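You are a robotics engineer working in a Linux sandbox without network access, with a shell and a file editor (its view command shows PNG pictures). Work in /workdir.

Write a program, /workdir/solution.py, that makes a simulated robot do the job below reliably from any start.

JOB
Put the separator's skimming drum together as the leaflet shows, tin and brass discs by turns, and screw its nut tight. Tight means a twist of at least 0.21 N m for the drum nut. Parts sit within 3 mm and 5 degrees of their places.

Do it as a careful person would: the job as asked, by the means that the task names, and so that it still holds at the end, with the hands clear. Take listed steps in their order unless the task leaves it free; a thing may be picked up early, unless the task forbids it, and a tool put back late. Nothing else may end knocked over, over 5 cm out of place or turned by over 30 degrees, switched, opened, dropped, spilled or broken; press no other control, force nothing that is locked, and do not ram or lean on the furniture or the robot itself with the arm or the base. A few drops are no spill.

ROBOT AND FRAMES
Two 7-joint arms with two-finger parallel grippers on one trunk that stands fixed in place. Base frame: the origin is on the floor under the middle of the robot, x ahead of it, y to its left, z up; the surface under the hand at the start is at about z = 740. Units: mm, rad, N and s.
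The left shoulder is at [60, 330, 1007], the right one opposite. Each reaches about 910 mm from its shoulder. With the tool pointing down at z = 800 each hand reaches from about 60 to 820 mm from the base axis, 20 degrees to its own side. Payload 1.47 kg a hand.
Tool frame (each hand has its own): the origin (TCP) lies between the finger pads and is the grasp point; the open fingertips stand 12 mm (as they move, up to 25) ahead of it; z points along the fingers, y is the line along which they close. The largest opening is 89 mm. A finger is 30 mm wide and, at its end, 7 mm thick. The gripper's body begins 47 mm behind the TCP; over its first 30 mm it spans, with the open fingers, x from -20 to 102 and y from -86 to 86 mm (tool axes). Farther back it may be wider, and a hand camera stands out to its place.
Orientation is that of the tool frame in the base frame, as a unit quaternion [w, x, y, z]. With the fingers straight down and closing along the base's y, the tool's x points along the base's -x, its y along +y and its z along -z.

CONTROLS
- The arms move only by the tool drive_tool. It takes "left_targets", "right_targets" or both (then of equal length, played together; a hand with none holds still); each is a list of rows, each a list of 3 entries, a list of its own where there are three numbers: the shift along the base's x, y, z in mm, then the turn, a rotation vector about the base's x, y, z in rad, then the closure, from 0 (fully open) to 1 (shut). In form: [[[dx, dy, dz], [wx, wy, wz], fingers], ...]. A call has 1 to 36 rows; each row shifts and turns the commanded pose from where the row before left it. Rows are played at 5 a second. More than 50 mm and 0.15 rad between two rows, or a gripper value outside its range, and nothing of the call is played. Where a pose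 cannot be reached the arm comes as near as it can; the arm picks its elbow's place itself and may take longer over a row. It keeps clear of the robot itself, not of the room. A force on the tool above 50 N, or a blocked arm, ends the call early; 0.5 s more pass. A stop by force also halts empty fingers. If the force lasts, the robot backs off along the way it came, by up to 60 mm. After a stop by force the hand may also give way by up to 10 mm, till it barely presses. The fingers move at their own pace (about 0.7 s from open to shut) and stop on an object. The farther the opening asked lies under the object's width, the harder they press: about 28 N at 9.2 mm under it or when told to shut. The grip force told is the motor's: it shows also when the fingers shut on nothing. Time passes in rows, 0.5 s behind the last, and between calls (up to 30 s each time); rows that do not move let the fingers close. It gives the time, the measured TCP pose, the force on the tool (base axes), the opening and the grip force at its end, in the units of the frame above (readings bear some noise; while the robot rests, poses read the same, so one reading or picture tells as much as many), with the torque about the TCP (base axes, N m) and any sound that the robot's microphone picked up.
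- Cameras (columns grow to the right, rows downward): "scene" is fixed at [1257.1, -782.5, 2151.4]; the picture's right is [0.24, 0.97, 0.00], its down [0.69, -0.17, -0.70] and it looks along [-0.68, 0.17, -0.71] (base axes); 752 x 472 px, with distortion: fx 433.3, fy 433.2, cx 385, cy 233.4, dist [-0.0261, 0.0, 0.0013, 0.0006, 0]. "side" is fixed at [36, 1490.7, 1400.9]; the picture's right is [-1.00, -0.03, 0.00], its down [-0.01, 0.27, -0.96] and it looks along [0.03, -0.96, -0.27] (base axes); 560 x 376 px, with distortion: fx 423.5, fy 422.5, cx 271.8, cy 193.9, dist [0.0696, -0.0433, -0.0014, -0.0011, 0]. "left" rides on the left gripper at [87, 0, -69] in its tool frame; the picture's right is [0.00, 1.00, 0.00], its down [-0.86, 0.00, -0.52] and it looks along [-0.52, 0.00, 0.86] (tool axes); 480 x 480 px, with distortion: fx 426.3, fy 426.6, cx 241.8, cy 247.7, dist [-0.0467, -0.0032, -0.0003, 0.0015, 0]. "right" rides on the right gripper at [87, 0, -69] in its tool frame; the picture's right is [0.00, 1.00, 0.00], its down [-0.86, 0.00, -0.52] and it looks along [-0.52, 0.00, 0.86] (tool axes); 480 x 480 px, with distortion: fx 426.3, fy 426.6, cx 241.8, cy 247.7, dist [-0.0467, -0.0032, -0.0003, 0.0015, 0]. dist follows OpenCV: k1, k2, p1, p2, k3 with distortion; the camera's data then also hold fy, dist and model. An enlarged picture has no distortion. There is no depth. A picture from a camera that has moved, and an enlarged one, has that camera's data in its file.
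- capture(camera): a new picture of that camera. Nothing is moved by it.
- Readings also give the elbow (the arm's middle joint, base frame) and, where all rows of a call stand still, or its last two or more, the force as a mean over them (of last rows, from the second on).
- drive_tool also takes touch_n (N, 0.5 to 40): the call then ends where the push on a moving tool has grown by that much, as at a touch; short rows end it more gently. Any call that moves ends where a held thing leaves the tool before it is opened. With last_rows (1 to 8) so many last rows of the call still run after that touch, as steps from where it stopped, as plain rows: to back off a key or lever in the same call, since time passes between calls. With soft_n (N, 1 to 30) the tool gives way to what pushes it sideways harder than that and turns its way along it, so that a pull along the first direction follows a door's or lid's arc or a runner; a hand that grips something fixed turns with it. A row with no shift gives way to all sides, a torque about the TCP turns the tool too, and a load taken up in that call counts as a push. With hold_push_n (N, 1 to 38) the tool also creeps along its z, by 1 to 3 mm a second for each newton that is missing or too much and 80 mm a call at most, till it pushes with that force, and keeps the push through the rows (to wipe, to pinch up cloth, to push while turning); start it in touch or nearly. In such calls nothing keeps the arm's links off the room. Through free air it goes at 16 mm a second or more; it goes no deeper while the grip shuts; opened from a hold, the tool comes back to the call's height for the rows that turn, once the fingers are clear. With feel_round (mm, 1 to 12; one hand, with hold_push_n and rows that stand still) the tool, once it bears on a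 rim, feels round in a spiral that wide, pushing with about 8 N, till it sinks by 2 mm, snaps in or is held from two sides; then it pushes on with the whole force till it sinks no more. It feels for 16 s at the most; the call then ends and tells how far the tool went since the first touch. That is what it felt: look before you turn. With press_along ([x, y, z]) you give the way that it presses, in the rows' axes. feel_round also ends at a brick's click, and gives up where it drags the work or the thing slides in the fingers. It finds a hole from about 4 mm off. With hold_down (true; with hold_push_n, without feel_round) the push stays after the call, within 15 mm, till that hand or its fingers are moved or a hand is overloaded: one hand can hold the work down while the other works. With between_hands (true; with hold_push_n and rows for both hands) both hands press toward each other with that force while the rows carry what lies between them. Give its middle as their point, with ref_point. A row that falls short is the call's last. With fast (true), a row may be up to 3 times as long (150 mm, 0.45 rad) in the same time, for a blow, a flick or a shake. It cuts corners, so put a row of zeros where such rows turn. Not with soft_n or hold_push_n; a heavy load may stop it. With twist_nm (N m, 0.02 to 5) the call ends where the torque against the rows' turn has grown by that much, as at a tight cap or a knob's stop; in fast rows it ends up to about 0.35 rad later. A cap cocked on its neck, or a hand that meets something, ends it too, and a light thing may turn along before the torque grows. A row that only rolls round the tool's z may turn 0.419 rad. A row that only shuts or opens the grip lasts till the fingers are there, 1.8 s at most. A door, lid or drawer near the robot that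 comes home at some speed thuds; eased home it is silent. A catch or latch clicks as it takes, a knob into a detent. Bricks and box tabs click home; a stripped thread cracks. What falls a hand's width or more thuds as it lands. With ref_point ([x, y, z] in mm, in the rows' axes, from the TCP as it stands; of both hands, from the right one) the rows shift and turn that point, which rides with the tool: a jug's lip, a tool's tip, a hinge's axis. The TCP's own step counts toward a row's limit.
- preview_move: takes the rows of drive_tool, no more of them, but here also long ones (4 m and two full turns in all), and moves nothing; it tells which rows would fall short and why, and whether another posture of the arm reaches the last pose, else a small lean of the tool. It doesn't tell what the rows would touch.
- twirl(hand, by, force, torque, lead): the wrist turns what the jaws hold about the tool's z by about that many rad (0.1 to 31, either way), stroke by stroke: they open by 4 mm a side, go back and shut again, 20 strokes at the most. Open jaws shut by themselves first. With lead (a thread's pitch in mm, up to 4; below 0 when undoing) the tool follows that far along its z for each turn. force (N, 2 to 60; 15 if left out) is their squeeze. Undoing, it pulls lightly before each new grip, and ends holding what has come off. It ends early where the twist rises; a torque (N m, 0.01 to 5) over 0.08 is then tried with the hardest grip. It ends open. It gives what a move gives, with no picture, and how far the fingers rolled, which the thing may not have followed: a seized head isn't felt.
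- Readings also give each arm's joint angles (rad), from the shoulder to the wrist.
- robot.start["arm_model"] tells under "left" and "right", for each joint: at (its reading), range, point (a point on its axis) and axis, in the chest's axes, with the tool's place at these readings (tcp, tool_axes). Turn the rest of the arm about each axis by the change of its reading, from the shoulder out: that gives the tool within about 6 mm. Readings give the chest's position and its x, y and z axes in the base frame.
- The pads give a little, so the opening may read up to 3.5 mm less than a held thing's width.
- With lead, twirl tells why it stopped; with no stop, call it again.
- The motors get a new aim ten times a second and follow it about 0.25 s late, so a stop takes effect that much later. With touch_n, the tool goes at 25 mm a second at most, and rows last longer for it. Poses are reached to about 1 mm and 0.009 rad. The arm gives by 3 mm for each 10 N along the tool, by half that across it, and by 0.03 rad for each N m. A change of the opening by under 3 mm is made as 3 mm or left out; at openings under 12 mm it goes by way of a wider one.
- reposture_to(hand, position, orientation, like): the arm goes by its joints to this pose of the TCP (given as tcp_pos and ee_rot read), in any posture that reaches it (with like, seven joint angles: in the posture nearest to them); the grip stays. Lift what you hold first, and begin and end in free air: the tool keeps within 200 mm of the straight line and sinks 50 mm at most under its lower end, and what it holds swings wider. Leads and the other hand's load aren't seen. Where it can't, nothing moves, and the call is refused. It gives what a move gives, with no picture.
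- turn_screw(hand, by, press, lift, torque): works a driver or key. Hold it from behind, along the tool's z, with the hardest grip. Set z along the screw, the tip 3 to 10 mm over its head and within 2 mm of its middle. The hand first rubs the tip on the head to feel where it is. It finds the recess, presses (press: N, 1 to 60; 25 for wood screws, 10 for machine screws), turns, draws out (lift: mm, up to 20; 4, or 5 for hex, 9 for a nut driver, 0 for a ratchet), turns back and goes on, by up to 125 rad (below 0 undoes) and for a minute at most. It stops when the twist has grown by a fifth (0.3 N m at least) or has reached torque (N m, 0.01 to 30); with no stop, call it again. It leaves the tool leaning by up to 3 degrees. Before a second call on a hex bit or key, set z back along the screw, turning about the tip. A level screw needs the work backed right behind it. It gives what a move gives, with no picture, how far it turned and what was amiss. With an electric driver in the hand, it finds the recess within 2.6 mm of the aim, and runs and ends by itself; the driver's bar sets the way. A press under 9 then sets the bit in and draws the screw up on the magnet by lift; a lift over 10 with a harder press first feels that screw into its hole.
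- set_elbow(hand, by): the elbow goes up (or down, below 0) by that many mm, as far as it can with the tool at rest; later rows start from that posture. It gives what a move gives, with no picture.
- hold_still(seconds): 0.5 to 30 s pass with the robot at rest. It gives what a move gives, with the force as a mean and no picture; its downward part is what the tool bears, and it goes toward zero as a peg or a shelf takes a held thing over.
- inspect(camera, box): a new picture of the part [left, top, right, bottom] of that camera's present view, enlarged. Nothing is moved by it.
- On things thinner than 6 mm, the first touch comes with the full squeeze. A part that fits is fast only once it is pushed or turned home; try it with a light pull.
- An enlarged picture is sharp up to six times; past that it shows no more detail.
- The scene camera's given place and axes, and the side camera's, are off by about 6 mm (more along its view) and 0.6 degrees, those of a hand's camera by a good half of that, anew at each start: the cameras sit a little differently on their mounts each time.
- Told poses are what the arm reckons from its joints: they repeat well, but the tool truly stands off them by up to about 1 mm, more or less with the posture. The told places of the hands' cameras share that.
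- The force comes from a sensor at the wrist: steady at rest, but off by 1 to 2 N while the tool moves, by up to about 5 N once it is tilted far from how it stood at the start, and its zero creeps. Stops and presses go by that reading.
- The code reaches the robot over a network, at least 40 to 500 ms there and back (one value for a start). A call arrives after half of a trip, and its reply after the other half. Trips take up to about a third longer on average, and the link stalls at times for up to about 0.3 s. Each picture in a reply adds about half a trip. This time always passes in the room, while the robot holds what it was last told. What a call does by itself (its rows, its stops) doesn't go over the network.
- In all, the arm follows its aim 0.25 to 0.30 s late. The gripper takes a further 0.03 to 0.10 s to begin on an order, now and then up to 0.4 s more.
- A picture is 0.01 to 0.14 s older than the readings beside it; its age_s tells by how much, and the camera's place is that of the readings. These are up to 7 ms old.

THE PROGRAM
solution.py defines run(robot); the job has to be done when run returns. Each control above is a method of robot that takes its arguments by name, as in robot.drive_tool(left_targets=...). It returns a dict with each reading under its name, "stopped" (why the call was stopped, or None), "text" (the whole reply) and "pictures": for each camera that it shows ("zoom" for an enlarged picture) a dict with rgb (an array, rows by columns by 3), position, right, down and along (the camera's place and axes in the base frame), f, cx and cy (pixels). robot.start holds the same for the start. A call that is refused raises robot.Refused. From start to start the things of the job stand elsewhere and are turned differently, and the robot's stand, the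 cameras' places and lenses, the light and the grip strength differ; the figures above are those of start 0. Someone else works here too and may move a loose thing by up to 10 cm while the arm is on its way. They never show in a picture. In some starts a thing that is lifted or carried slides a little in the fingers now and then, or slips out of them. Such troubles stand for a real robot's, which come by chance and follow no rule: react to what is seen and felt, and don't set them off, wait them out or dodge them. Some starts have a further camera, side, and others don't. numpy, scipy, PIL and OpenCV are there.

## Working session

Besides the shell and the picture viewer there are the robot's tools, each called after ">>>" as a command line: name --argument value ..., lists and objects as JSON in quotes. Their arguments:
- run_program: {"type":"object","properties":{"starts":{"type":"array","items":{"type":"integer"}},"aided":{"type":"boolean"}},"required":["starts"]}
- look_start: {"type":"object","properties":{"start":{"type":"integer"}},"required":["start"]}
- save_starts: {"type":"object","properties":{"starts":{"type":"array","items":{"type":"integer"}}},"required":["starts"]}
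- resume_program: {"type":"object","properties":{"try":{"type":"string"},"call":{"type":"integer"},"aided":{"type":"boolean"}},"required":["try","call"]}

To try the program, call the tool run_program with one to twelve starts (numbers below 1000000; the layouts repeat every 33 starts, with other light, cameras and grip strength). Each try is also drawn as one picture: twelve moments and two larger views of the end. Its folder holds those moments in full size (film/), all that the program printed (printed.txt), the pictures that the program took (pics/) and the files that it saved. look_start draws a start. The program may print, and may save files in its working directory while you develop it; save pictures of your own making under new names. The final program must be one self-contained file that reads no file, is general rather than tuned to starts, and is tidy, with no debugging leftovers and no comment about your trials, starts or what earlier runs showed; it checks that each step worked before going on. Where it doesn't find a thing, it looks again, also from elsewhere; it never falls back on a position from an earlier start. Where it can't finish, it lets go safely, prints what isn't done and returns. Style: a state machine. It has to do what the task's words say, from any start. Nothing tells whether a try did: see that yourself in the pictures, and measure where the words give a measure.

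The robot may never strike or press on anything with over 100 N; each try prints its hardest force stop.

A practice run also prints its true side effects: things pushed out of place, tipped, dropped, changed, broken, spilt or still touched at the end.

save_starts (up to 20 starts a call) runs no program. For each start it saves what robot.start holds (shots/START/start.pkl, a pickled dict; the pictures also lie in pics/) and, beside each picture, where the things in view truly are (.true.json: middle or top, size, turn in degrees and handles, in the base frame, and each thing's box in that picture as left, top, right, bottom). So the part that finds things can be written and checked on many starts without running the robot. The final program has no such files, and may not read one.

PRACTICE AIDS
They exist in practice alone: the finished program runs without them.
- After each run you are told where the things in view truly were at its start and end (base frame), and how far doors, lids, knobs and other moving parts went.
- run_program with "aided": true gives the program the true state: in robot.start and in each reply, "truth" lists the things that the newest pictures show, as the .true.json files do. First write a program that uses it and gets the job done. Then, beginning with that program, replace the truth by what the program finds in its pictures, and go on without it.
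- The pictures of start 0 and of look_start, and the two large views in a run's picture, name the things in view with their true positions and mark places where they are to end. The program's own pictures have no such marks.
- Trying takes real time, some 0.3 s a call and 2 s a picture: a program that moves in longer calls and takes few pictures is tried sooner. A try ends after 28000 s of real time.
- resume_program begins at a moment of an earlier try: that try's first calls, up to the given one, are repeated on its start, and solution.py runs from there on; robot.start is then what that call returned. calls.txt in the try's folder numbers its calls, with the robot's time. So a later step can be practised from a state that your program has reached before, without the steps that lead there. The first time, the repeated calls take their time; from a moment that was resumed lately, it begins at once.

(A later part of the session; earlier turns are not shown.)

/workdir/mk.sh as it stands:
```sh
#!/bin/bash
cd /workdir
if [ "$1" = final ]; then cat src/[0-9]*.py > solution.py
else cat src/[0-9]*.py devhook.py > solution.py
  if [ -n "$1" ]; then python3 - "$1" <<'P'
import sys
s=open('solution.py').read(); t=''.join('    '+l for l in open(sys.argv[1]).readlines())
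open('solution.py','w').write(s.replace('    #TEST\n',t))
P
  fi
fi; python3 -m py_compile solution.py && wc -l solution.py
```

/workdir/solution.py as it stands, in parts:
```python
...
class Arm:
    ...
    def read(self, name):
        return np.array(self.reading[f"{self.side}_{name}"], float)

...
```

>>> run_program --starts '[218,219,220,221,222,223]' --aided true

```text
start 218: the program ran to its end; ended at 1133 s after 619 calls; force stops 0; side effects: drum nut was dropped, not set down; picture: runs/052_start218/film.png
truly, at the start (base frame, mm): sealing ring middle [730.0, 180.0, 762.0], turned -90.0 degrees; tin disc middle [555.0, 175.0, 775.0], turned -90.0 degrees; brass disc middle [555.0, -55.0, 775.0], turned -90.0 degrees; tin disc middle [555.0, 265.0, 775.0], turned -90.0 degrees; brass disc middle [555.0, -145.0, 775.0], turned -90.0 degrees; tin disc middle [640.0, 175.0, 775.0], turned -90.0 degrees; brass disc middle [640.0, -55.0, 775.0], turned -90.0 degrees; tin disc middle [640.0, 265.0, 775.0], turned -90.0 degrees; dividing disc middle [640.0, -145.0, 779.0], turned -90.0 degrees; drum hood middle [738.0, -99.0, 781.0], turned -171.0 degrees; drum nut middle [725.0, 60.0, 758.0], turned -90.0 degrees; key dish middle [765.0, 790.0, 856.0], turned -77.0 degrees; shoe brush middle [712.0, 808.0, 752.0], turned -90.0 degrees; shoe brush drawer middle [709.0, 805.0, 739.0], slid to 0.0 (shut 0.0, open 192.0); drum foot middle [600.0, 60.0, 800.0], turned -90.0 degrees; drying board middle [640.0, 60.0, 763.0], turned -90.0 degrees
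truly, at the end (base frame, mm): drum hood middle [599.0, 60.0, 805.0], turned -158.0 degrees; drum nut middle [600.0, 60.0, 841.0], turned 94.0 degrees; work kitchen light switch middle [901.0, 560.0, 1100.0], turned to 14.0 degrees (shut 0.0, open 14.0); drum foot middle [600.0, 60.0, 800.0], turned -88.0 degrees; drying board middle [640.0, 60.0, 763.0], turned -90.0 degrees; hall light switch middle [901.0, 655.0, 1100.0], turned to 14.0 degrees (shut 0.0, open 14.0)
truly, parts that move: shoe brush drawer slides from 0 (shut) to 192 (open) mm: 0 at the start, 0 to 0 on the way, 0 at the end; work kitchen light switch turns from 0 (shut) to 14 (open) degrees: 14 at the start, 14 to 14 on the way, 14 at the end; hall light switch turns from 0 (shut) to 14 (open) degrees: 14 at the start, 14 to 14 on the way, 14 at the end; brown mailer back wall turns from 90 (shut) to 0 (open) degrees: 0 at the start, 0 to 0 on the way, 0 at the end; brown mailer front wall turns from 90 (shut) to 0 (open) degrees: 0 at the start, 0 to 0 on the way, 0 at the end; brown mailer lid turns from 90 (shut) to 0 (open) degrees: 0 at the start, 0 to 0 on the way, 0 at the end; brown mailer tuck flap turns from 90 (shut) to 0 (open) degrees: 0 at the start, 0 to 0 on the way, 0 at the end
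step 11

start 219: the program ran to its end; ended at 969 s after 400 calls; force stops 0; side effects: none; picture: runs/052_start219/film.png
truly, at the start (base frame, mm): sealing ring middle [730.0, 180.0, 762.0], turned -90.0 degrees; tin disc middle [555.0, 175.0, 775.0], turned -90.0 degrees; brass disc middle [555.0, -55.0, 775.0], turned -90.0 degrees; tin disc middle [555.0, 265.0, 775.0], turned -90.0 degrees; brass disc middle [555.0, -145.0, 775.0], turned -90.0 degrees; tin disc middle [640.0, 175.0, 775.0], turned -90.0 degrees; brass disc middle [640.0, -55.0, 775.0], turned -90.0 degrees; tin disc middle [640.0, 265.0, 775.0], turned -90.0 degrees; dividing disc middle [640.0, -145.0, 779.0], turned -90.0 degrees; drum hood middle [730.0, -60.0, 781.0], turned -90.0 degrees; drum nut middle [767.0, 114.0, 758.0], turned -53.0 degrees; key dish middle [765.0, 790.0, 856.0], turned -77.0 degrees; shoe brush middle [712.0, 808.0, 752.0], turned -90.0 degrees; shoe brush drawer middle [709.0, 805.0, 739.0], slid to 0.0 (shut 0.0, open 192.0); drum foot middle [600.0, 60.0, 800.0], turned -90.0 degrees
truly, at the end (base frame, mm): sealing ring middle [599.0, 60.0, 774.0], turned -92.0 degrees; tin disc middle [599.0, 60.0, 794.0], turned -90.0 degrees; brass disc middle [599.0, 60.0, 798.0], turned -90.0 degrees; tin disc middle [600.0, 60.0, 810.0], turned -90.0 degrees; brass disc middle [600.0, 60.0, 806.0], turned -91.0 degrees; tin disc middle [599.0, 60.0, 786.0], turned -90.0 degrees; brass disc middle [599.0, 60.0, 790.0], turned -90.0 degrees; tin disc middle [600.0, 60.0, 802.0], turned -88.0 degrees; dividing disc middle [600.0, 60.0, 818.0], turned -82.0 degrees; drum hood middle [599.0, 60.0, 805.0], turned -89.0 degrees; drum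 nut middle [600.0, 60.0, 841.0], turned 87.0 degrees; work kitchen light switch middle [901.0, 560.0, 1100.0], turned to 14.0 degrees (shut 0.0, open 14.0); drum foot middle [600.0, 60.0, 800.0], turned -89.0 degrees; drying board middle [640.0, 60.0, 763.0], turned -90.0 degrees; hall light switch middle [901.0, 655.0, 1100.0], turned to 14.0 degrees (shut 0.0, open 14.0)
truly, parts that move: shoe brush drawer slides from 0 (shut) to 192 (open) mm: 0 at the start, 0 to 0 on the way, 0 at the end; work kitchen light switch turns from 0 (shut) to 14 (open) degrees: 14 at the start, 14 to 14 on the way, 14 at the end; hall light switch turns from 0 (shut) to 14 (open) degrees: 14 at the start, 14 to 14 on the way, 14 at the end; brown mailer right back ear turns from 90 (shut) to 0 (open) degrees: 0 at the start, 0 to 0 on the way, 0 at the end; brown mailer right front ear turns from 90 (shut) to 0 (open) degrees: -0 at the start, -0 to -0 on the way, -0 at the end; brown mailer right outer wall turns from 90 (shut) to 0 (open) degrees: 0 at the start, 0 to 0 on the way, 0 at the end; brown mailer right lid wing turns from 90 (shut) to 0 (open) degrees: 0 at the start, 0 to 0 on the way, 0 at the end
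step 11

start 220: the program ran to its end; ended at 1046 s after 571 calls; force stops 0; side effects: drum nut was dropped, not set down; picture: runs/052_start220/film.png
truly, at the start (base frame, mm): sealing ring middle [730.0, 130.0, 762.0], turned -90.0 degrees; tin disc middle [555.0, 125.0, 775.0], turned -90.0 degrees; brass disc middle [555.0, -105.0, 775.0], turned -90.0 degrees; tin disc middle [555.0, 215.0, 775.0], turned -90.0 degrees; brass disc middle [555.0, -195.0, 775.0], turned -90.0 degrees; tin disc middle [640.0, 125.0, 775.0], turned -90.0 degrees; brass disc middle [640.0, -105.0, 775.0], turned -90.0 degrees; tin disc middle [640.0, 215.0, 775.0], turned -90.0 degrees; dividing disc middle [640.0, -195.0, 779.0], turned -90.0 degrees; drum hood middle [749.0, -144.0, 781.0], turned 110.0 degrees; drum nut middle [725.0, 10.0, 758.0], turned -90.0 degrees; drum foot middle [600.0, 10.0, 800.0], turned -90.0 degrees; drying board middle [640.0, 10.0, 763.0], turned -90.0 degrees
truly, at the end (base frame, mm): sealing ring middle [600.0, 10.0, 774.0], turned -85.0 degrees; tin disc middle [601.0, 10.0, 794.0], turned -88.0 degrees; brass disc middle [601.0, 10.0, 798.0], turned -88.0 degrees; tin disc middle [600.0, 10.0, 810.0], turned -88.0 degrees; brass disc middle [601.0, 10.0, 806.0], turned -88.0 degrees; tin disc middle [600.0, 10.0, 786.0], turned -88.0 degrees; brass disc middle [601.0, 10.0, 790.0], turned -90.0 degrees; tin disc middle [600.0, 10.0, 802.0], turned -89.0 degrees; dividing disc middle [600.0, 10.0, 818.0], turned -88.0 degrees; drum hood middle [600.0, 10.0, 805.0], turned 111.0 degrees; drum nut middle [600.0, 10.0, 841.0], turned 22.0 degrees; work kitchen light switch middle [901.0, 510.0, 1100.0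], turned to 14.0 degrees (shut 0.0, open 14.0); hall light switch middle [901.0, 605.0, 1100.0], turned to 14.0 degrees (shut 0.0, open 14.0)
truly, parts that move: work kitchen light switch turns from 0 (shut) to 14 (open) degrees: 14 at the start, 14 to 14 on the way, 14 at the end; hall light switch turns from 0 (shut) to 14 (open) degrees: 14 at the start, 14 to 14 on the way, 14 at the end; brown mailer right back ear turns from 90 (shut) to 0 (open) degrees: 0 at the start, 0 to 0 on the way, 0 at the end; brown mailer right front ear turns from 90 (shut) to 0 (open) degrees: -0 at the start, -0 to -0 on the way, -0 at the end; brown mailer right outer wall turns from 90 (shut) to 0 (open) degrees: 0 at the start, 0 to 0 on the way, 0 at the end; brown mailer right lid wing turns from 90 (shut) to 0 (open) degrees: 0 at the start, 0 to 0 on the way, 0 at the end
step 11

start 221: the program ran to its end; ended at 1120 s after 555 calls; force stops 0; side effects: none; picture: runs/052_start221/film.png
truly, at the start (base frame, mm): sealing ring middle [730.0, 130.0, 762.0], turned -90.0 degrees; tin disc middle [555.0, 125.0, 775.0], turned -90.0 degrees; brass disc middle [555.0, -105.0, 775.0], turned -90.0 degrees; tin disc middle [555.0, 215.0, 775.0], turned -90.0 degrees; brass disc middle [555.0, -195.0, 775.0], turned -90.0 degrees; tin disc middle [640.0, 125.0, 775.0], turned -90.0 degrees; brass disc middle [640.0, -105.0, 775.0], turned -90.0 degrees; tin disc middle [640.0, 215.0, 775.0], turned -90.0 degrees; dividing disc middle [640.0, -195.0, 779.0], turned -90.0 degrees; drum hood middle [757.0, -94.0, 781.0], turned 61.0 degrees; drum nut middle [725.0, 10.0, 758.0], turned -90.0 degrees; drum foot middle [600.0, 10.0, 800.0],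 turned -90.0 degrees; drying board middle [640.0, 10.0, 763.0], turned -90.0 degrees
truly, at the end (base frame, mm): brass disc middle [600.0, 9.0, 806.0], turned -88.0 degrees; dividing disc middle [600.0, 9.0, 818.0], turned -88.0 degrees; drum hood middle [600.0, 9.0, 805.0], turned 60.0 degrees; drum nut middle [600.0, 10.0, 841.0], turned 51.0 degrees; key dish middle [765.0, 740.0, 856.0], turned -77.0 degrees
truly, parts that move: brown mailer back wall turns from 90 (shut) to 0 (open) degrees: 0 at the start, 0 to 0 on the way, 0 at the end; brown mailer front wall turns from 90 (shut) to 0 (open) degrees: 0 at the start, 0 to 0 on the way, 0 at the end; brown mailer lid turns from 90 (shut) to 0 (open) degrees: 0 at the start, 0 to 0 on the way, 0 at the end
step 11

start 222: the program ran to its end; ended at 994 s after 544 calls; force stops 0; side effects: drum nut was dropped, not set down; picture: runs/052_start222/film.png
truly, at the start (base frame, mm): sealing ring middle [730.0, 180.0, 762.0], turned -90.0 degrees; tin disc middle [555.0, 175.0, 775.0], turned -90.0 degrees; brass disc middle [555.0, -55.0, 775.0], turned -90.0 degrees; tin disc middle [555.0, 265.0, 775.0], turned -90.0 degrees; brass disc middle [555.0, -145.0, 775.0], turned -90.0 degrees; tin disc middle [640.0, 175.0, 775.0], turned -90.0 degrees; brass disc middle [640.0, -55.0, 775.0], turned -90.0 degrees; tin disc middle [640.0, 265.0, 775.0], turned -90.0 degrees; dividing disc middle [640.0, -145.0, 779.0], turned -90.0 degrees; drum hood middle [757.0, -157.0, 781.0], turned 118.0 degrees; drum nut middle [745.0, 83.0, 758.0], turned 89.0 degrees; drum foot middle [600.0, 60.0, 800.0], turned -90.0 degrees; drying board middle [640.0, 60.0, 763.0], turned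 -90.0 degrees
truly, at the end (base frame, mm): sealing ring middle [600.0, 59.0, 774.0], turned -65.0 degrees; tin disc middle [600.0, 59.0, 794.0], turned -94.0 degrees; brass disc middle [600.0, 59.0, 798.0], turned -94.0 degrees; tin disc middle [600.0, 59.0, 810.0], turned -92.0 degrees; brass disc middle [600.0, 59.0, 806.0], turned -92.0 degrees; tin disc middle [600.0, 59.0, 786.0], turned -95.0 degrees; brass disc middle [600.0, 59.0, 790.0], turned -92.0 degrees; tin disc middle [600.0, 59.0, 802.0], turned -95.0 degrees; dividing disc middle [600.0, 59.0, 818.0], turned -96.0 degrees; drum hood middle [600.0, 59.0, 805.0], turned 116.0 degrees; drum nut middle [600.0, 60.0, 841.0], turned 88.0 degrees; work kitchen light switch middle [901.0, 560.0, 1100.0], turned to 14.0 degrees (shut 0.0, open 14.0); drum foot middle [600.0, 60.0, 800.0], turned -91.0 degrees; drying board middle [640.0, 60.0, 763.0], turned -90.0 degrees; hall light switch middle [901.0, 655.0, 1100.0], turned to 14.0 degrees (shut 0.0, open 14.0)
truly, parts that move: work kitchen light switch turns from 0 (shut) to 14 (open) degrees: 14 at the start, 14 to 14 on the way, 14 at the end; hall light switch turns from 0 (shut) to 14 (open) degrees: 14 at the start, 14 to 14 on the way, 14 at the end; brown mailer back wall turns from 90 (shut) to 0 (open) degrees: 0 at the start, 0 to 0 on the way, 0 at the end; brown mailer front wall turns from 90 (shut) to 0 (open) degrees: 0 at the start, 0 to 0 on the way, 0 at the end; brown mailer lid turns from 90 (shut) to 0 (open) degrees: 0 at the start, 0 to 0 on the way, 0 at the end; brown mailer right front ear turns from 90 (shut) to 0 (open) degrees: -0 at the start, -0 to -0 on the way, -0 at the end; brown mailer tuck flap turns from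 90 (shut) to 0 (open) degrees: 0 at the start, 0 to 0 on the way, 0 at the end
step 11

start 223: the program ran to its end; ended at 1048 s after 560 calls; force stops 0; side effects: none; picture: runs/052_start223/film.png
truly, at the start (base frame, mm): sealing ring middle [730.0, 180.0, 762.0], turned -90.0 degrees; tin disc middle [555.0, 175.0, 775.0], turned -90.0 degrees; brass disc middle [555.0, -55.0, 775.0], turned -90.0 degrees; tin disc middle [555.0, 265.0, 775.0], turned -90.0 degrees; brass disc middle [555.0, -145.0, 775.0], turned -90.0 degrees; tin disc middle [640.0, 175.0, 775.0], turned -90.0 degrees; brass disc middle [640.0, -55.0, 775.0], turned -90.0 degrees; tin disc middle [640.0, 265.0, 775.0], turned -90.0 degrees; dividing disc middle [640.0, -145.0, 779.0], turned -90.0 degrees; drum hood middle [765.0, -141.0, 781.0], turned 173.0 degrees; drum nut middle [749.0, 13.0, 758.0], turned 108.0 degrees; drum foot middle [600.0, 60.0, 800.0], turned -90.0 degrees; drying board middle [640.0, 60.0, 763.0], turned -90.0 degrees
truly, at the end (base frame, mm): sealing ring middle [601.0, 60.0, 774.0], turned -83.0 degrees; tin disc middle [601.0, 60.0, 794.0], turned -87.0 degrees; brass disc middle [601.0, 60.0, 798.0], turned -87.0 degrees; tin disc middle [600.0, 60.0, 810.0], turned -88.0 degrees; brass disc middle [600.0, 60.0, 806.0], turned -89.0 degrees; tin disc middle [600.0, 59.0, 786.0], turned -91.0 degrees; brass disc middle [600.0, 60.0, 790.0], turned -87.0 degrees; tin disc middle [600.0, 60.0, 802.0], turned -88.0 degrees; dividing disc middle [600.0, 60.0, 818.0], turned -87.0 degrees; drum hood middle [600.0, 60.0, 805.0], turned 162.0 degrees; drum nut middle [600.0, 60.0, 841.0], turned 78.0 degrees; work kitchen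 light switch middle [901.0, 560.0, 1100.0], turned to 14.0 degrees (shut 0.0, open 14.0); drum foot middle [600.0, 60.0, 800.0], turned -88.0 degrees; drying board middle [640.0, 60.0, 763.0], turned -90.0 degrees; hall light switch middle [901.0, 655.0, 1100.0], turned to 14.0 degrees (shut 0.0, open 14.0)
truly, parts that move: work kitchen light switch turns from 0 (shut) to 14 (open) degrees: 14 at the start, 14 to 14 on the way, 14 at the end; hall light switch turns from 0 (shut) to 14 (open) degrees: 14 at the start, 14 to 14 on the way, 14 at the end; brown mailer right back ear turns from 90 (shut) to 0 (open) degrees: 0 at the start, 0 to 0 on the way, 0 at the end; brown mailer right front ear turns from 90 (shut) to 0 (open) degrees: -0 at the start, -0 to -0 on the way, -0 at the end; brown mailer right outer wall turns from 90 (shut) to 0 (open) degrees: 0 at the start, 0 to 0 on the way, 0 at the end; brown mailer right lid wing turns from 90 (shut) to 0 (open) degrees: 0 at the start, 0 to 0 on the way, 0 at the end
step 11
```

```bash
cd /workdir && python3 drops.py 052; grep -c "induced" runs/052_start*/trace.txt; grep -h "twirl" runs/052_start*/trace.txt | cut -c1-170 | head -20; grep -h "  grasp" runs/052_start*/trace.txt | awk '{ if ($6+0>785 || $5 ~ /^\[(79|80|78[5-9])/) print }' | cut -c1-120 | head
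```

```text
{'drops': 67, 'bad': 0}
runs/052_start218/trace.txt:11
runs/052_start219/trace.txt:6
runs/052_start220/trace.txt:13
runs/052_start221/trace.txt:11
runs/052_start222/trace.txt:13
runs/052_start223/trace.txt:13
 600 1010.7     twirl right [600.4, 59.4, 870.7] F [-0.4, -0.1, -0.6] w 44.9 gf 0.1   
 607 1070.0     twirl right [600.4, 59.3, 866.4] F [-0.2, 0.1, -0.6] w 44.5 gf 0.1   
 614 1125.9     twirl right [601.0, 58.7, 864.9] F [-0.1, 0.0, -0.9] w 44.9 gf 0.1 the twist at the wrist rose to the torque asked for  
 381  843.5     twirl left [599.4, 60.0, 868.6] F [-0.3, -0.5, 0.2] w 45.1 gf 0.0   
 388  904.7     twirl left [600.1, 60.1, 865.8] F [-0.5, -0.4, 0.3] w 44.8 gf 0.0   
 395  960.7     twirl left [599.6, 60.1, 864.2] F [-0.4, -0.4, 0.3] w 44.2 gf 0.1 the twist at the wrist rose to the torque asked for  
 552  921.0     twirl left [600.0, 10.6, 868.1] F [-0.5, 1.1, 0.3] w 44.4 gf 0.0   
 559  981.5     twirl left [599.7, 10.0, 866.0] F [-0.3, 1.0, 0.6] w 45.1 gf 0.1   
 566 1037.5     twirl left [599.9, 9.8, 864.5] F [-0.3, 1.1, 0.6] w 45.1 gf 0.2 the twist at the wrist rose to the torque asked for  
 536  984.0     twirl right [600.2, 9.7, 868.0] F [0.0, 0.1, 0.7] w 44.5 gf 0.0   
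 543 1045.3     twirl right [600.0, 9.8, 866.5] F [0.3, -0.1, 0.8] w 44.8 gf 0.0   
 550 1112.4     twirl right [600.1, 9.6, 866.7] F [0.3, -0.2, 1.3] w 44.8 gf 0.0 the twist at the wrist rose to the torque asked for  
 525  870.3     twirl left [599.6, 59.5, 867.6] F [-0.4, 0.5, 1.1] w 44.9 gf 0.1   
 532  929.8     twirl left [599.8, 59.8, 864.6] F [-0.4, 0.6, 1.0] w 44.4 gf 0.2   
 539  986.4     twirl left [599.2, 59.3, 863.0] F [-0.4, 0.5, 1.3] w 44.4 gf 0.1 the twist at the wrist rose to the torque asked for  
 541  922.7     twirl right [599.4, 59.7, 867.7] F [0.2, 0.3, -0.1] w 44.4 gf 0.0   
 548  982.7     twirl right [599.5, 59.8, 865.9] F [0.3, 0.4, 0.3] w 44.8 gf 0.0   
 555 1040.8     twirl right [599.7, 59.2, 863.4] F [0.1, 0.1, 0.3] w 44.8 gf 0.0 the twist at the wrist rose to the torque asked for  
 582  928.6   grasp right [793.7 -39.6 770.2] z [ 50.   1. -87.] x [87. -1. 50.] 0
 472  756.4   grasp right [791.9 -35.3 770.8] z [ 49.   4. -87.] x [87.  1. 49.] 0
```

```bash
cd /workdir && ./mk.sh final && grep -n "print(\|open(\|truth\|pickle" solution.py; awk '{ if (length>135) print FILENAME": "NR": "length }' solution.py; python3 -m pyflakes solution.py 2>&1 | head; cp solution.py sol_final3.py; sed -n '/^class Job/,/def use/p' solution.py
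```

```text
1257 solution.py
1241:        print("Not done:", ", ".join(kind.name for kind, _ in STEPS[self.step:]), "and tightening the nut")
1256:            print("A call was refused:", refusal)
solution.py: 292: 138
python3.13: No module named pyflakes
class Job:
    """The state machine. Each state is a method that gives the next one."""

    def __init__(self, robot):
        self.robot = robot
        self.arms = [Arm(robot, "left"), Arm(robot, "right")]
        self.arm = None            # the arm that is over the board
        self.foot = None
        self.loose = []            # parts that lie about
        self.pegs = []
        self.rails = []            # where the ring lay
        self.dots = 0.0            # heading of the discs' dots
        self.askew = 0.0           # the turn that lines up the top disc's dots
        self.step = 0
        self.tries = [0] * len(STEPS)
        self.jams = 0              # how often the part has stuck on its way down
        self.failed = []           # attitudes of the hand that did not work at this step
        self.grasp = None
        self.held = None           # the part in the fingers, in the tool frame
        self.caught = None         # the part where it has caught on the spindle or the foot
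        self.last_seen = None      # where to begin a search
        self.upset = False         # whether parts that were in their places may have left them
        self.run_down = 0.0        # how far the nut has gone down the thread
        self.twirls = 0
        self.resists = False       # whether the nut stopped the last twirl

    # What is known of the scene

    @property
    def kind(self):
        return STEPS[self.step][0]

    @property
    def top(self):
        return self.foot.p + SPINDLE_TOP * UP

    @property
    def board(self):
        return self.foot.p[2] + BOARD

    @property
    def place(self):
        return Body(self.kind, self.foot.p + (STEPS[self.step][1] - self.run_down) * UP)

    @property
    def stack(self):
        return [Body(kind, self.foot.p + height * UP) for kind, height in STEPS[:self.step]]

    def bodies(self, but=None):
        socket = Body(SOCKET, self.foot.p + (BOARD + SOCKET.shape.half) * UP)
        return [b for b in (self.foot, socket, *self.stack, *self.loose, *self.pegs) if b is not but]

    def missing(self):
        """A kind of which fewer parts are known to lie about than are still needed, or None."""
        needed = [kind for kind, _ in STEPS[self.step:]]
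        return next((kind for kind in needed if needed.count(kind) > sum(b.kind is kind for b in self.loose)), None)

    def may_try(self):
        """Count one more try at this step; gives whether there have not been too many."""
        self.tries[self.step] += 1
        return self.tries[self.step] <= TRIES

    def setback(self, points):
        """How far behind the foot a leaflet would meet the table if it just touched these points."""
        x, _, z = (points - self.foot.p).reshape(-1, 3).T
        return (x - (z - TABLE) / math.tan(LEAFLET_SLOPE)).max()

    def room(self, p, R, opening, points, leaflet=LEAFLET[0]):
        """The hand's clearance from the points and from the leaflet that leans behind the board."""
        return min(clearance(p, R, opening, points), (leaflet - self.setback(p + corners(R, opening))) * math.sin(LEAFLET_SLOPE))

    # Moving about

    def use(self, arm):
```

```bash
cd /workdir && cmp solution.py sol_final3.py && wc -l solution.py && ls && python3 -c "import ast;ast.parse(open('solution.py').read())"
```

```text
1257 solution.py
__pycache__
allside.py
cases.py
chk.py
chkstat.py
col.py
dev.py
devhook.py
dots.py
drops.py
e1.py
e2.py
ends.py
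errs.py
ex2.py
explore1.py
explore2.py
flat.py
instest.py
kin.py
kin_explore.py
leads.py
lib.py
lineup.py
mc.py
mk.sh
mont.py
nominal.py
nutfit.py
nutside.py
pics
plan2.py
plantest.py
pt.py
pt2.py
pt3.py
refit.py
relstat.py
requal.py
ringcase.py
runs
seq.sh
shots
slides.py
sol_final1.py
sol_final2.py
sol_final3.py
solution.py
src
src_v1
src_v2
src_v3
start0
t1.py
t2.py
t3.py
t_deep.txt
t_drop1.txt
t_drop2.txt
t_drop3.txt
t_drop4.txt
t_drop5.txt
t_drop6.txt
t_drop7.txt
t_drop8.txt
t_nutflip.txt
t_ring.txt
t_yaw.txt
tints.py
under.py
v1.py
v2.py
v3.py
v4.py
v5.py
v6.py
view
vp.py
yawhist.py
yawpics.py
```

```bash
cd /workdir && sed -n 1,420p solution.py
```

```text
"""Put the separator's skimming drum together and screw its nut tight.

The sealing ring, seven discs (tin and brass by turns), the dividing disc, the hood and the nut go onto the
spindle of the drum's foot. Every part is a solid of revolution, so it is found by fitting its outline to the
edges in the hand cameras' pictures: where it lies, in the fingers, and again in its place.

The states of one part are choose, approach, grip, lift, carry, align, insert, release and check; the nut then
goes through screw and check till it is tight. A part that is moved, slips, tips over or catches leads to
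search, lost, set_down, turn_over, draw_off, nudge or line_up, and from there back into that round.
"""

import contextlib
import itertools
import math
from dataclasses import dataclass, field, replace

import cv2
import numpy as np
from scipy.optimize import least_squares
from scipy.spatial.transform import Rotation

UP = np.array([0.0, 0.0, 1.0])
DOWN = np.diag([-1.0, 1.0, -1.0])
FULL_OPENING = 88.9
CAMERA_SLANT = 0.54          # angle between the fingers and the hand camera's line of sight
PALM, KNUCKLE = 47.0, 21.0   # how far behind the TCP the hand's body and the fingers' links begin


def turn(vector):
    return Rotation.from_rotvec(vector).as_matrix()


def turn_of(matrix):
    return Rotation.from_matrix(matrix).as_rotvec()


def unit(v):
    return v / np.maximum(np.linalg.norm(v, axis=-1, keepdims=True), 1e-9)


def level(v):
    return v * [1, 1, 0]


def apart(a, b):
    """Level distance between two points."""
    return np.linalg.norm(level(a - b), axis=-1)


def angle_between(R1, R2):
    return np.linalg.norm(turn_of(R1 @ R2.T))


def wrap(angle, period=2 * math.pi):
    return (angle + period / 2) % period - period / 2


def swing(a, b):
    """Rotation vector of the shortest turn from direction a to direction b."""
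    return unit(np.cross(a, b)) * math.atan2(np.linalg.norm(np.cross(a, b)), a @ b)


def attitude(yaw, lean=0.0):
    """Tool pointing down, its camera opposite to the heading yaw, its fingers leaning toward that heading."""
    return turn([0, 0, yaw]) @ turn([0, -lean, 0]) @ DOWN


def fingertip(opening):
    """How far the fingertips stand ahead of the TCP at this opening."""
    return 55 * math.sqrt(1 - ((opening - 88.8) / 110 + 0.6448) ** 2) - 30.04


def hand_boxes(opening):
    """The hand as boxes (low and high corner, tool frame); the first six are the fingers and their links."""
    w, t = opening / 2, fingertip(opening)
    finger = np.array([[[-15, w, t - 62], [15, w + 7, t]], [[-13, w, t - 62], [13, w + 17, t - 21]],
                       [[-11, w, -85], [11, w + 42, t - 45]]])
    rest = [[[-27, -50, -150], [27, 50, -47]], [[30, -14, -115], [102, 14, -64]],
            [[-52, -17, -115], [-20, 17, -79]], [[-45, -45, -260], [45, 45, -150]]]
    return np.concatenate([finger, np.sort(finger * [1, -1, 1], axis=1), rest])


class Arm:
    """One arm: moves to absolute poses and keeps its last joint off its limits."""

    def __init__(self, robot, side):
        self.robot, self.side = robot, side
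        self.sign = 1 if side == "left" else -1
        self.reading = robot.start
        model = robot.start["arm_model"][side]
        self.shoulder = np.array(model["point"][0]) + robot.start["chest position"]
        self.closure = 0.0
        camera = robot.start["pictures"][side]
        axes = Rotation.from_matrix(np.array([camera["right"], camera["down"], camera["along"]]).T).as_matrix()
        self.mount = self.R.T @ (camera["position"] - self.p), self.R.T @ axes

    def call(self, control, **arguments):
        self.reading = getattr(self.robot, control)(**arguments)
        return self.reading

    def read(self, name):
        return np.array(self.reading[f"{self.side}_{name}"], float)

    @property
    def p(self):
        return self.read("tcp_pos")

    @property
    def R(self):
        return Rotation.from_quat(self.read("ee_rot")[[1, 2, 3, 0]]).as_matrix()

    @property
    def opening(self):
        return float(self.read("opening"))

    def is_at(self, p, R):
        return np.linalg.norm(self.p - p) < 5 and angle_between(self.R, R) < 0.05

    def look(self):
        picture = self.robot.capture(camera=self.side)["pictures"][self.side]
        return View(picture, self.p, self.R, self.opening, self.mount)

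    def wrist(self, p, R):
        """Shoulder-to-wrist distance, wrist bend, first joint and last joint of the elbow-up posture for a pose."""
        z = R[:, 2]
        flange = p - 247 * z - self.shoulder
        heading = unit(level(flange))
        forearm = unit(heading - 0.45 * UP)
        out = unit(forearm - (forearm @ z) * z)
        roll = math.atan2(out @ R[:, 1], out @ R[:, 0]) * self.sign
        return np.linalg.norm(flange - 76 * out), math.acos(forearm @ z), -self.sign * math.atan2(heading[1], heading[0]), roll

    def can_reach(self, p, R):
        distance, bend, _, roll = self.wrist(p, R)
        return 330 < distance < 641 and bend > 0.45 and abs(roll) < 2.7

    def jump(self, p, R):
        """Go through free air to a pose, taking up the elbow-up posture."""
        distance, bend, first, last = self.wrist(p, R)
        shoulder, elbow = (float(np.interp(distance, [350, 490, 610], angles)) for angles in ([0.0, 0.1, 0.9], [2.4, 1.85, 1.1]))
        quaternion = Rotation.from_matrix(R).as_quat()[[3, 0, 1, 2]]
        with contextlib.suppress(self.robot.Refused):
            self.call("reposture_to", hand=self.side, position=p.tolist(), orientation=quaternion.tolist(),
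                      like=[first, shoulder, 0.0, elbow, 0.0, bend, last])

    def move(self, p=None, R=None, opening=None, step=40.0, rest=0, **guards):
        """Go straight to a pose; gives why the move was stopped, or None."""
        if opening is not None:
            self.closure = float(np.clip(1 - opening / FULL_OPENING, 0, 1))
        p0, R0 = self.p, self.R
        p = p0 if p is None else np.asarray(p, float)
        R = R0 if R is None else R
        tip = swing(R0[:, 2], R[:, 2])
        roll = turn_of((turn(tip) @ R0).T @ R)[2]
        now = self.read("joint angles")[6]
        end = now + wrap(self.wrist(p, turn(tip) @ R0)[3] - now) - self.sign * roll
        roll += self.sign * 2 * math.pi * round((end - self.wrist(p, R)[3]) / (2 * math.pi))
        n = max(1, math.ceil(np.linalg.norm(p - p0) / step), math.ceil(math.hypot(np.linalg.norm(tip), roll) / 0.14))
        path = [turn(tip * i / n) @ R0 @ turn([0, 0, roll * i / n]) for i in range(n + 1)]
        rows = [[((p - p0) / n).tolist(), turn_of(b @ a.T).tolist(), self.closure] for a, b in zip(path, path[1:])]
        rows += [[[0, 0, 0], [0, 0, 0], self.closure]] * rest
        for i in range(0, len(rows), 36):
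            if self.call("drive_tool", **{f"{self.side}_targets": rows[i:i + 36]}, **guards)["stopped"]:
                break
        return self.reading["stopped"]

# Green over red, and blue over green.
TINTS = {"red": (0.53, 0.72), "yellow": (0.74, 0.45), "grey": (0.97, 0.95), "blue": (1.34, 1.12)}


class Shape:
    """A solid of revolution about z, given by its section: (radius, height) corners, anticlockwise."""

    def __init__(self, *corners):
        self.a = np.array(corners, float)
        self.b = np.roll(self.a, -1, axis=0)
        self.normal = unit(self.b - self.a) @ [[0, -1], [1, 0]]
        self.radius, self.half = self.a[:, 0].max(), self.a[:, 1].max()
        self.hole = self.a[:, 0].min()
        self.mouth = self.a[self.a[:, 0] < self.hole + 0.5, 1].min()
        section = np.concatenate([np.linspace(a, b, 1 + int(math.dist(a, b) / 5), endpoint=False) for a, b in zip(self.a, self.b)])
        self.surface = self.sweep(section, 6 + section[:, 0])
        pieces = np.roll(section, -1, axis=0) - section
        self.skin = self.sweep(section + pieces / 2, np.linalg.norm(pieces, axis=1) * (section + pieces / 2)[:, 0] / 2)

    @staticmethod
    def sweep(section, counts):
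        return np.array([(r * math.cos(t), r * math.sin(t), z) for (r, z), n in zip(section, counts)
                         for t in np.linspace(0, 2 * math.pi, int(n), endpoint=False)])

    def hides(self, points, eye):
        """Which of the points the solid hides from the eye (all in its own frame)."""
        d = unit(eye - points)[:, None]
        o = points[:, None]
        nr, nz = self.normal.T
        c, e = (self.normal * self.a).sum(1) - nz * o[..., 2], nz * d[..., 2]
        qa = nr ** 2 * (d[..., :2] ** 2).sum(-1) - e ** 2 + 1e-12
        qb = nr ** 2 * (o * d)[..., :2].sum(-1) + c * e
        square = qb ** 2 - qa * (nr ** 2 * (o[..., :2] ** 2).sum(-1) - c ** 2)
        hidden = np.zeros(len(points), bool)
        for sign in (-1, 1):
            t = (-qb + sign * np.sqrt(np.maximum(square, 0))) / qa
            hit = o + t[..., None] * d
            section = np.stack([np.hypot(hit[..., 0], hit[..., 1]), hit[..., 2]], -1) - self.a
            share = (section * (self.b - self.a)).sum(-1) / ((self.b - self.a) ** 2).sum(-1)
            on_face = (np.abs((section * self.normal).sum(-1)) < 0.01) & (share >= 0) & (share <= 1)
            hidden |= (on_face & (t > 0.7)).any(1)
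        return hidden

    def outline(self, eye, spacing):
        """Points and directions along the creases and limbs that the eye sees."""
        points, directions = [], []
        bearing, distance = math.atan2(eye[1], eye[0]), math.hypot(eye[0], eye[1])
        for (r, z), end, before, after in zip(self.a, self.b, np.roll(self.normal, 1, axis=0), self.normal):
            if r > 0:
                angle = bearing + np.linspace(0, 2 * math.pi, max(16, int(6.3 * r / spacing)), endpoint=False)
                sight = np.stack([distance * np.cos(angle - bearing) - r, np.full(len(angle), eye[2] - z)], 1)
                faces = sight @ before > 0, sight @ after > 0
                convex = before[0] * after[1] > before[1] * after[0]
                angle = angle[(faces[0] ^ faces[1]) & convex | faces[0] & faces[1] & (before @ after < 0.85)]
                points.append(np.stack([r * np.cos(angle), r * np.sin(angle), z + 0 * angle], 1))
                directions.append(np.stack([-np.sin(angle), np.cos(angle), 0 * angle], 1))
            n = int(math.dist((r, z), end) / spacing)
            if after[0] > 0.1 and n and abs(r - after[1] / after[0] * (eye[2] - z)) < distance:
                spread = math.acos((r - after[1] / after[0] * (eye[2] - z)) / distance)
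                for angle in (bearing - spread, bearing + spread):
                    lift = np.array([[math.cos(angle), math.sin(angle), 0], UP])
                    points.append(((r, z) + np.outer((np.arange(n) + 0.5) / n, end - (r, z))) @ lift)
                    directions.append(np.tile(unit(end - (r, z)) @ lift, (n, 1)))
        points, directions = np.concatenate(points), np.concatenate(directions)
        seen = ~self.hides(points, eye)
        return points[seen], directions[seen]


@dataclass(eq=False)
class Body:
    """A kind of thing at a pose, with how well the pictures bore that pose out (0 to 1)."""

    kind: "Kind"
    p: np.ndarray
    R: np.ndarray = field(default_factory=lambda: np.eye(3))
    quality: float = 0.0

    @property
    def shape(self):
        return self.kind.shape

    @property
    def axis(self):
        return self.R[:, 2]

    @property
    def tilt(self):
        return math.acos(np.clip(self.axis[2], -1, 1))

    @property
    def heading(self):
        return math.atan2(self.R[1, 0], self.R[0, 0])

    @property
    def surface(self):
        return self.world(self.shape.surface)

    def carried(self, p, R):
        """The body, given in a frame, with that frame at a pose."""
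        return replace(self, p=p + R @ self.p, R=R @ self.R)

    def relative(self, p, R):
        """The body in the frame that is at a pose."""
        return replace(self, p=(self.p - p) @ R, R=R.T @ self.R)

    def moved_from(self, other):
        """A measure, in mm, of how far the body lies shifted and tilted from the other."""
        return np.linalg.norm(self.p - other.p) + 20 * np.linalg.norm(self.axis - other.axis)

    def local(self, points):
        return (points - self.p) @ self.R

    def world(self, points):
        return points @ self.R.T + self.p


class View:
    """A hand camera's picture, undistorted, with the pose and opening of the hand that took it."""

    def __init__(self, picture, p, R, opening, mount):
        self.p, self.R, self.fingers = p, R, hand_boxes(opening)[:6]
        self.set_mount(mount)
        self.K = np.array([[picture["f"], 0, picture["cx"]], [0, picture.get("fy", picture["f"]), picture["cy"]], [0, 0, 1]])
        rgb = picture["rgb"].astype(np.float32)
        self.size = rgb.shape[1::-1]
        maps = cv2.initUndistortRectifyMap(self.K, np.array(picture.get("dist", [0.0] * 5), float), None, self.K, self.size, cv2.CV_32FC1)
        self.rgb = cv2.GaussianBlur(cv2.remap(rgb, *maps, cv2.INTER_CUBIC, borderMode=cv2.BORDER_REPLICATE), (0, 0), 0.7)
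        self.tint = np.diff(np.log(np.maximum(self.rgb, 0) + 4), axis=2)
        redness = 220 * np.clip((self.rgb[..., 0] - self.rgb[..., 1]) / (self.rgb[..., :2].sum(2) + 30), 0.15, 0.45)
        self.gradients, self.red_gradients = ([cv2.Sobel(image, cv2.CV_32F, 1 - k, k, scale=1 / 8) for k in (0, 1)]
                                              for image in (self.rgb, np.dstack([redness] * 3)))
        self.grain = float(np.median(np.linalg.norm(self.gradients[0], axis=2)))

    def set_mount(self, mount):
        self.eye, self.axes = self.p + self.R @ mount[0], self.R @ mount[1]

    def project(self, points):
        q = (points - self.eye) @ self.axes @ self.K.T
        return q[..., :2] / np.maximum(q[..., 2:], 1e-3)

    def point_at(self, pixel, height):
        ray = self.axes @ np.linalg.solve(self.K, [pixel[0], pixel[1], 1.0])
        return self.eye + ray * (height - self.eye[2]) / ray[2]

    def at(self, image, pixels):
        flat = np.asarray(pixels, np.float32).reshape(len(pixels), -1, 2)
        return cv2.remap(image, flat, None, cv2.INTER_LINEAR).reshape(pixels.shape[:-1] + image.shape[2:])

    def sees(self, points, others):
        """Which points are in the picture and hidden neither by the fingers nor by the other bodies."""
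        pixels = self.project(points)
        seen = ((pixels > 4) & (pixels < np.subtract(self.size, 5))).all(1)
        eye = (self.eye - self.p) @ self.R
        crossings = (self.fingers - eye) / ((points - self.eye) @ self.R + 1e-9)[:, None, None]
        entry, leave = crossings.min(2).max(2), crossings.max(2).min(2)
        seen &= ~((entry < leave) & (entry < 0.98) & (leave > 0)).any(1)
        for other in others:
            off = np.linalg.norm(np.cross(other.p - self.eye, unit(points - self.eye)), axis=1)
            near = seen & (off < other.shape.radius + other.shape.half)
            if near.any():
                seen[near] = ~other.shape.hides(other.local(points[near]), other.local(self.eye))
        return seen

    def edges(self, body, others):
        """The body's outline as far as it is in sight: world points, pixels and normals in the picture."""
        spacing = 4 * np.linalg.norm(body.p - self.eye) / self.K[0, 0]
        points, directions = body.shape.outline(body.local(self.eye), spacing)
        points, directions = body.world(points), directions @ body.R.T
        seen = self.sees(points, others)
        points, directions = points[seen], directions[seen]
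        pixels = self.project(points)
        return points, pixels, unit(self.project(points + 0.1 * directions) - pixels) @ [[0, -1], [1, 0]]

    def contrast(self, pixels, normals, offsets, red):
        """Edges that run across the normals, at offsets along them: their strength (0 to 1) and steepness."""
        line = pixels[:, None] + offsets[:, None] * normals[:, None]
        gx, gy = (self.at(g, line) for g in (self.red_gradients if red else self.gradients))
        nx, ny = normals[:, None, None, 0], normals[:, None, None, 1]
        across, along = np.linalg.norm(gx * nx + gy * ny, axis=2), np.linalg.norm(gy * nx - gx * ny, axis=2)
        strength = np.maximum(across - along - self.grain, 0)
        return strength / (strength + 4 + 2 * self.grain), across

    def colour(self, body, others=()):
        """The name of the colour that most of the body's visible surface has."""
        points = body.shape.skin[~body.shape.hides(body.shape.skin, body.local(self.eye))]
        points = body.world(points)
        points = points[self.sees(points, others)]
        if len(points) < 10:
            return None
        tint = np.median(self.at(self.tint, self.project(points)), axis=0)
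        return min(TINTS, key=lambda name: np.linalg.norm(tint - np.log(TINTS[name])))

    def circles(self, radius, height):
        """Places where a picture from above suggests a level circle of this radius at about this height."""
        gx, gy = self.gradients
        bearing = np.stack([(gx * gx - gy * gy).sum(2), 2 * (gx * gy).sum(2)])
        steep = np.hypot(*bearing) ** 0.5
        bearing /= (steep + 1e-3) * (steep + 4 + 2 * self.grain)
        r = self.K[0, 0] * radius / (self.eye[2] - height)
        y, x = np.mgrid[-int(r) - 5:int(r) + 6, -int(r) - 5:int(r) + 6]
        ring = np.exp(-((np.hypot(x, y) - r) / (1 + 0.04 * r)) ** 2)
        ring = ring / ring.sum() * np.exp(2j * np.arctan2(y, x))
        votes = sum(cv2.filter2D(f, -1, k, borderType=cv2.BORDER_CONSTANT) for f, k in zip(bearing, (ring.real, ring.imag)))
        return self.peaks(votes, r, 0.08, height)[:14]

    def patches(self, kind, height):
        """Places where a picture from above has a patch of a kind's size and colour."""
        r = self.K[0, 0] * kind.shape.radius / (self.eye[2] - height)
        likeness = np.maximum(0.4 - np.linalg.norm(self.tint - np.log(TINTS[kind.colour]), axis=2), 0)
        votes = cv2.GaussianBlur(likeness, (0, 0), 0.7 * r) - cv2.GaussianBlur(likeness, (0, 0), 1.2 * r)
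        return self.peaks(votes, r, 0.004, height)

    def peaks(self, votes, spacing, least, height):
        found = np.argwhere((votes == cv2.dilate(votes, np.ones((int(spacing), int(spacing))))) & (votes > least))
        return [self.point_at(peak[::-1], height) for peak in sorted(found, key=lambda peak: -votes[tuple(peak)])]


def fit(body, views, doubt, others=()):
    """Fit a body's pose to the edges in the views. doubt: mm across and along the first view, rad of tilt."""
    sight = turn(swing(UP, unit(body.p - views[0].eye))).T
    doubt = np.array(doubt, float)[[0, 0, 1, 2, 2]] + 1e-6
    start, random = body, np.random.default_rng(0)
    for wide in (True, False, False):
        slopes, strengths, steeps, sectors = [], [], [], []
        offsets = np.arange(-40, 40.1, 1.0) if wide else np.arange(-4, 4.1, 0.5)
        tilts = body.R.T[:2]
        for view in views:
            points, pixels, normals = view.edges(body, others)
            if len(points):
                moves = [*sight, *(np.cross(w, points - body.p) for w in tilts)]
                slopes.append(np.stack([((view.project(points + m / 100) - pixels) * normals).sum(1) for m in moves], 1) * 100 * doubt)
                strength, steep = view.contrast(pixels, normals, offsets, body.kind.colour == "red")
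                strengths.append(strength)
                steeps.append(steep)
                sectors.append(np.rint(np.arctan2(*normals.T) * 4 / math.pi).astype(int) % 4)
        if sum(map(len, slopes)) < 25:
            return replace(body, quality=0.0)
        slopes, strengths, steeps, sectors = map(np.concatenate, (slopes, strengths, steeps, sectors))
        rows = np.arange(len(slopes))
        if wide:
            steps, quality = np.zeros((20, 5)), 0.0
            for width, blur in ((1.0, 2.5), (0.45, 1.7), (0.2, 1.1), (0.08, 0.6)):
                table = cv2.GaussianBlur(strengths, (0, 1), blur)
                trials = np.concatenate([steps, np.repeat(steps, 60, 0) + width * random.standard_normal((1200, 5))])
                index = np.clip(np.rint(trials @ slopes.T + 40).astype(int), 0, 80)
                steps = trials[np.argsort(0.002 * (trials ** 2).sum(1) - table[rows, index].mean(1))[:20]]
            step = steps[0]
        else:
            peaks = (steeps[:, 1:-1] >= steeps[:, :-2]) & (steeps[:, 1:-1] > steeps[:, 2:])
            best = np.argmax(peaks * strengths[:, 1:-1] * np.exp(-(offsets[1:-1] / 2.5) ** 2), 1)
            low, mid, high = (steeps[rows, best + k] for k in range(3))
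            found = offsets[best + 1] + 0.25 * np.clip((high - low) / np.maximum(2 * mid - low - high, 1e-6), -1, 1)
            weight = strengths[rows, best + 1] * peaks[rows, best]
            gone = np.r_[sight @ (body.p - start.p), tilts @ swing(start.axis, body.axis)] / doubt
```

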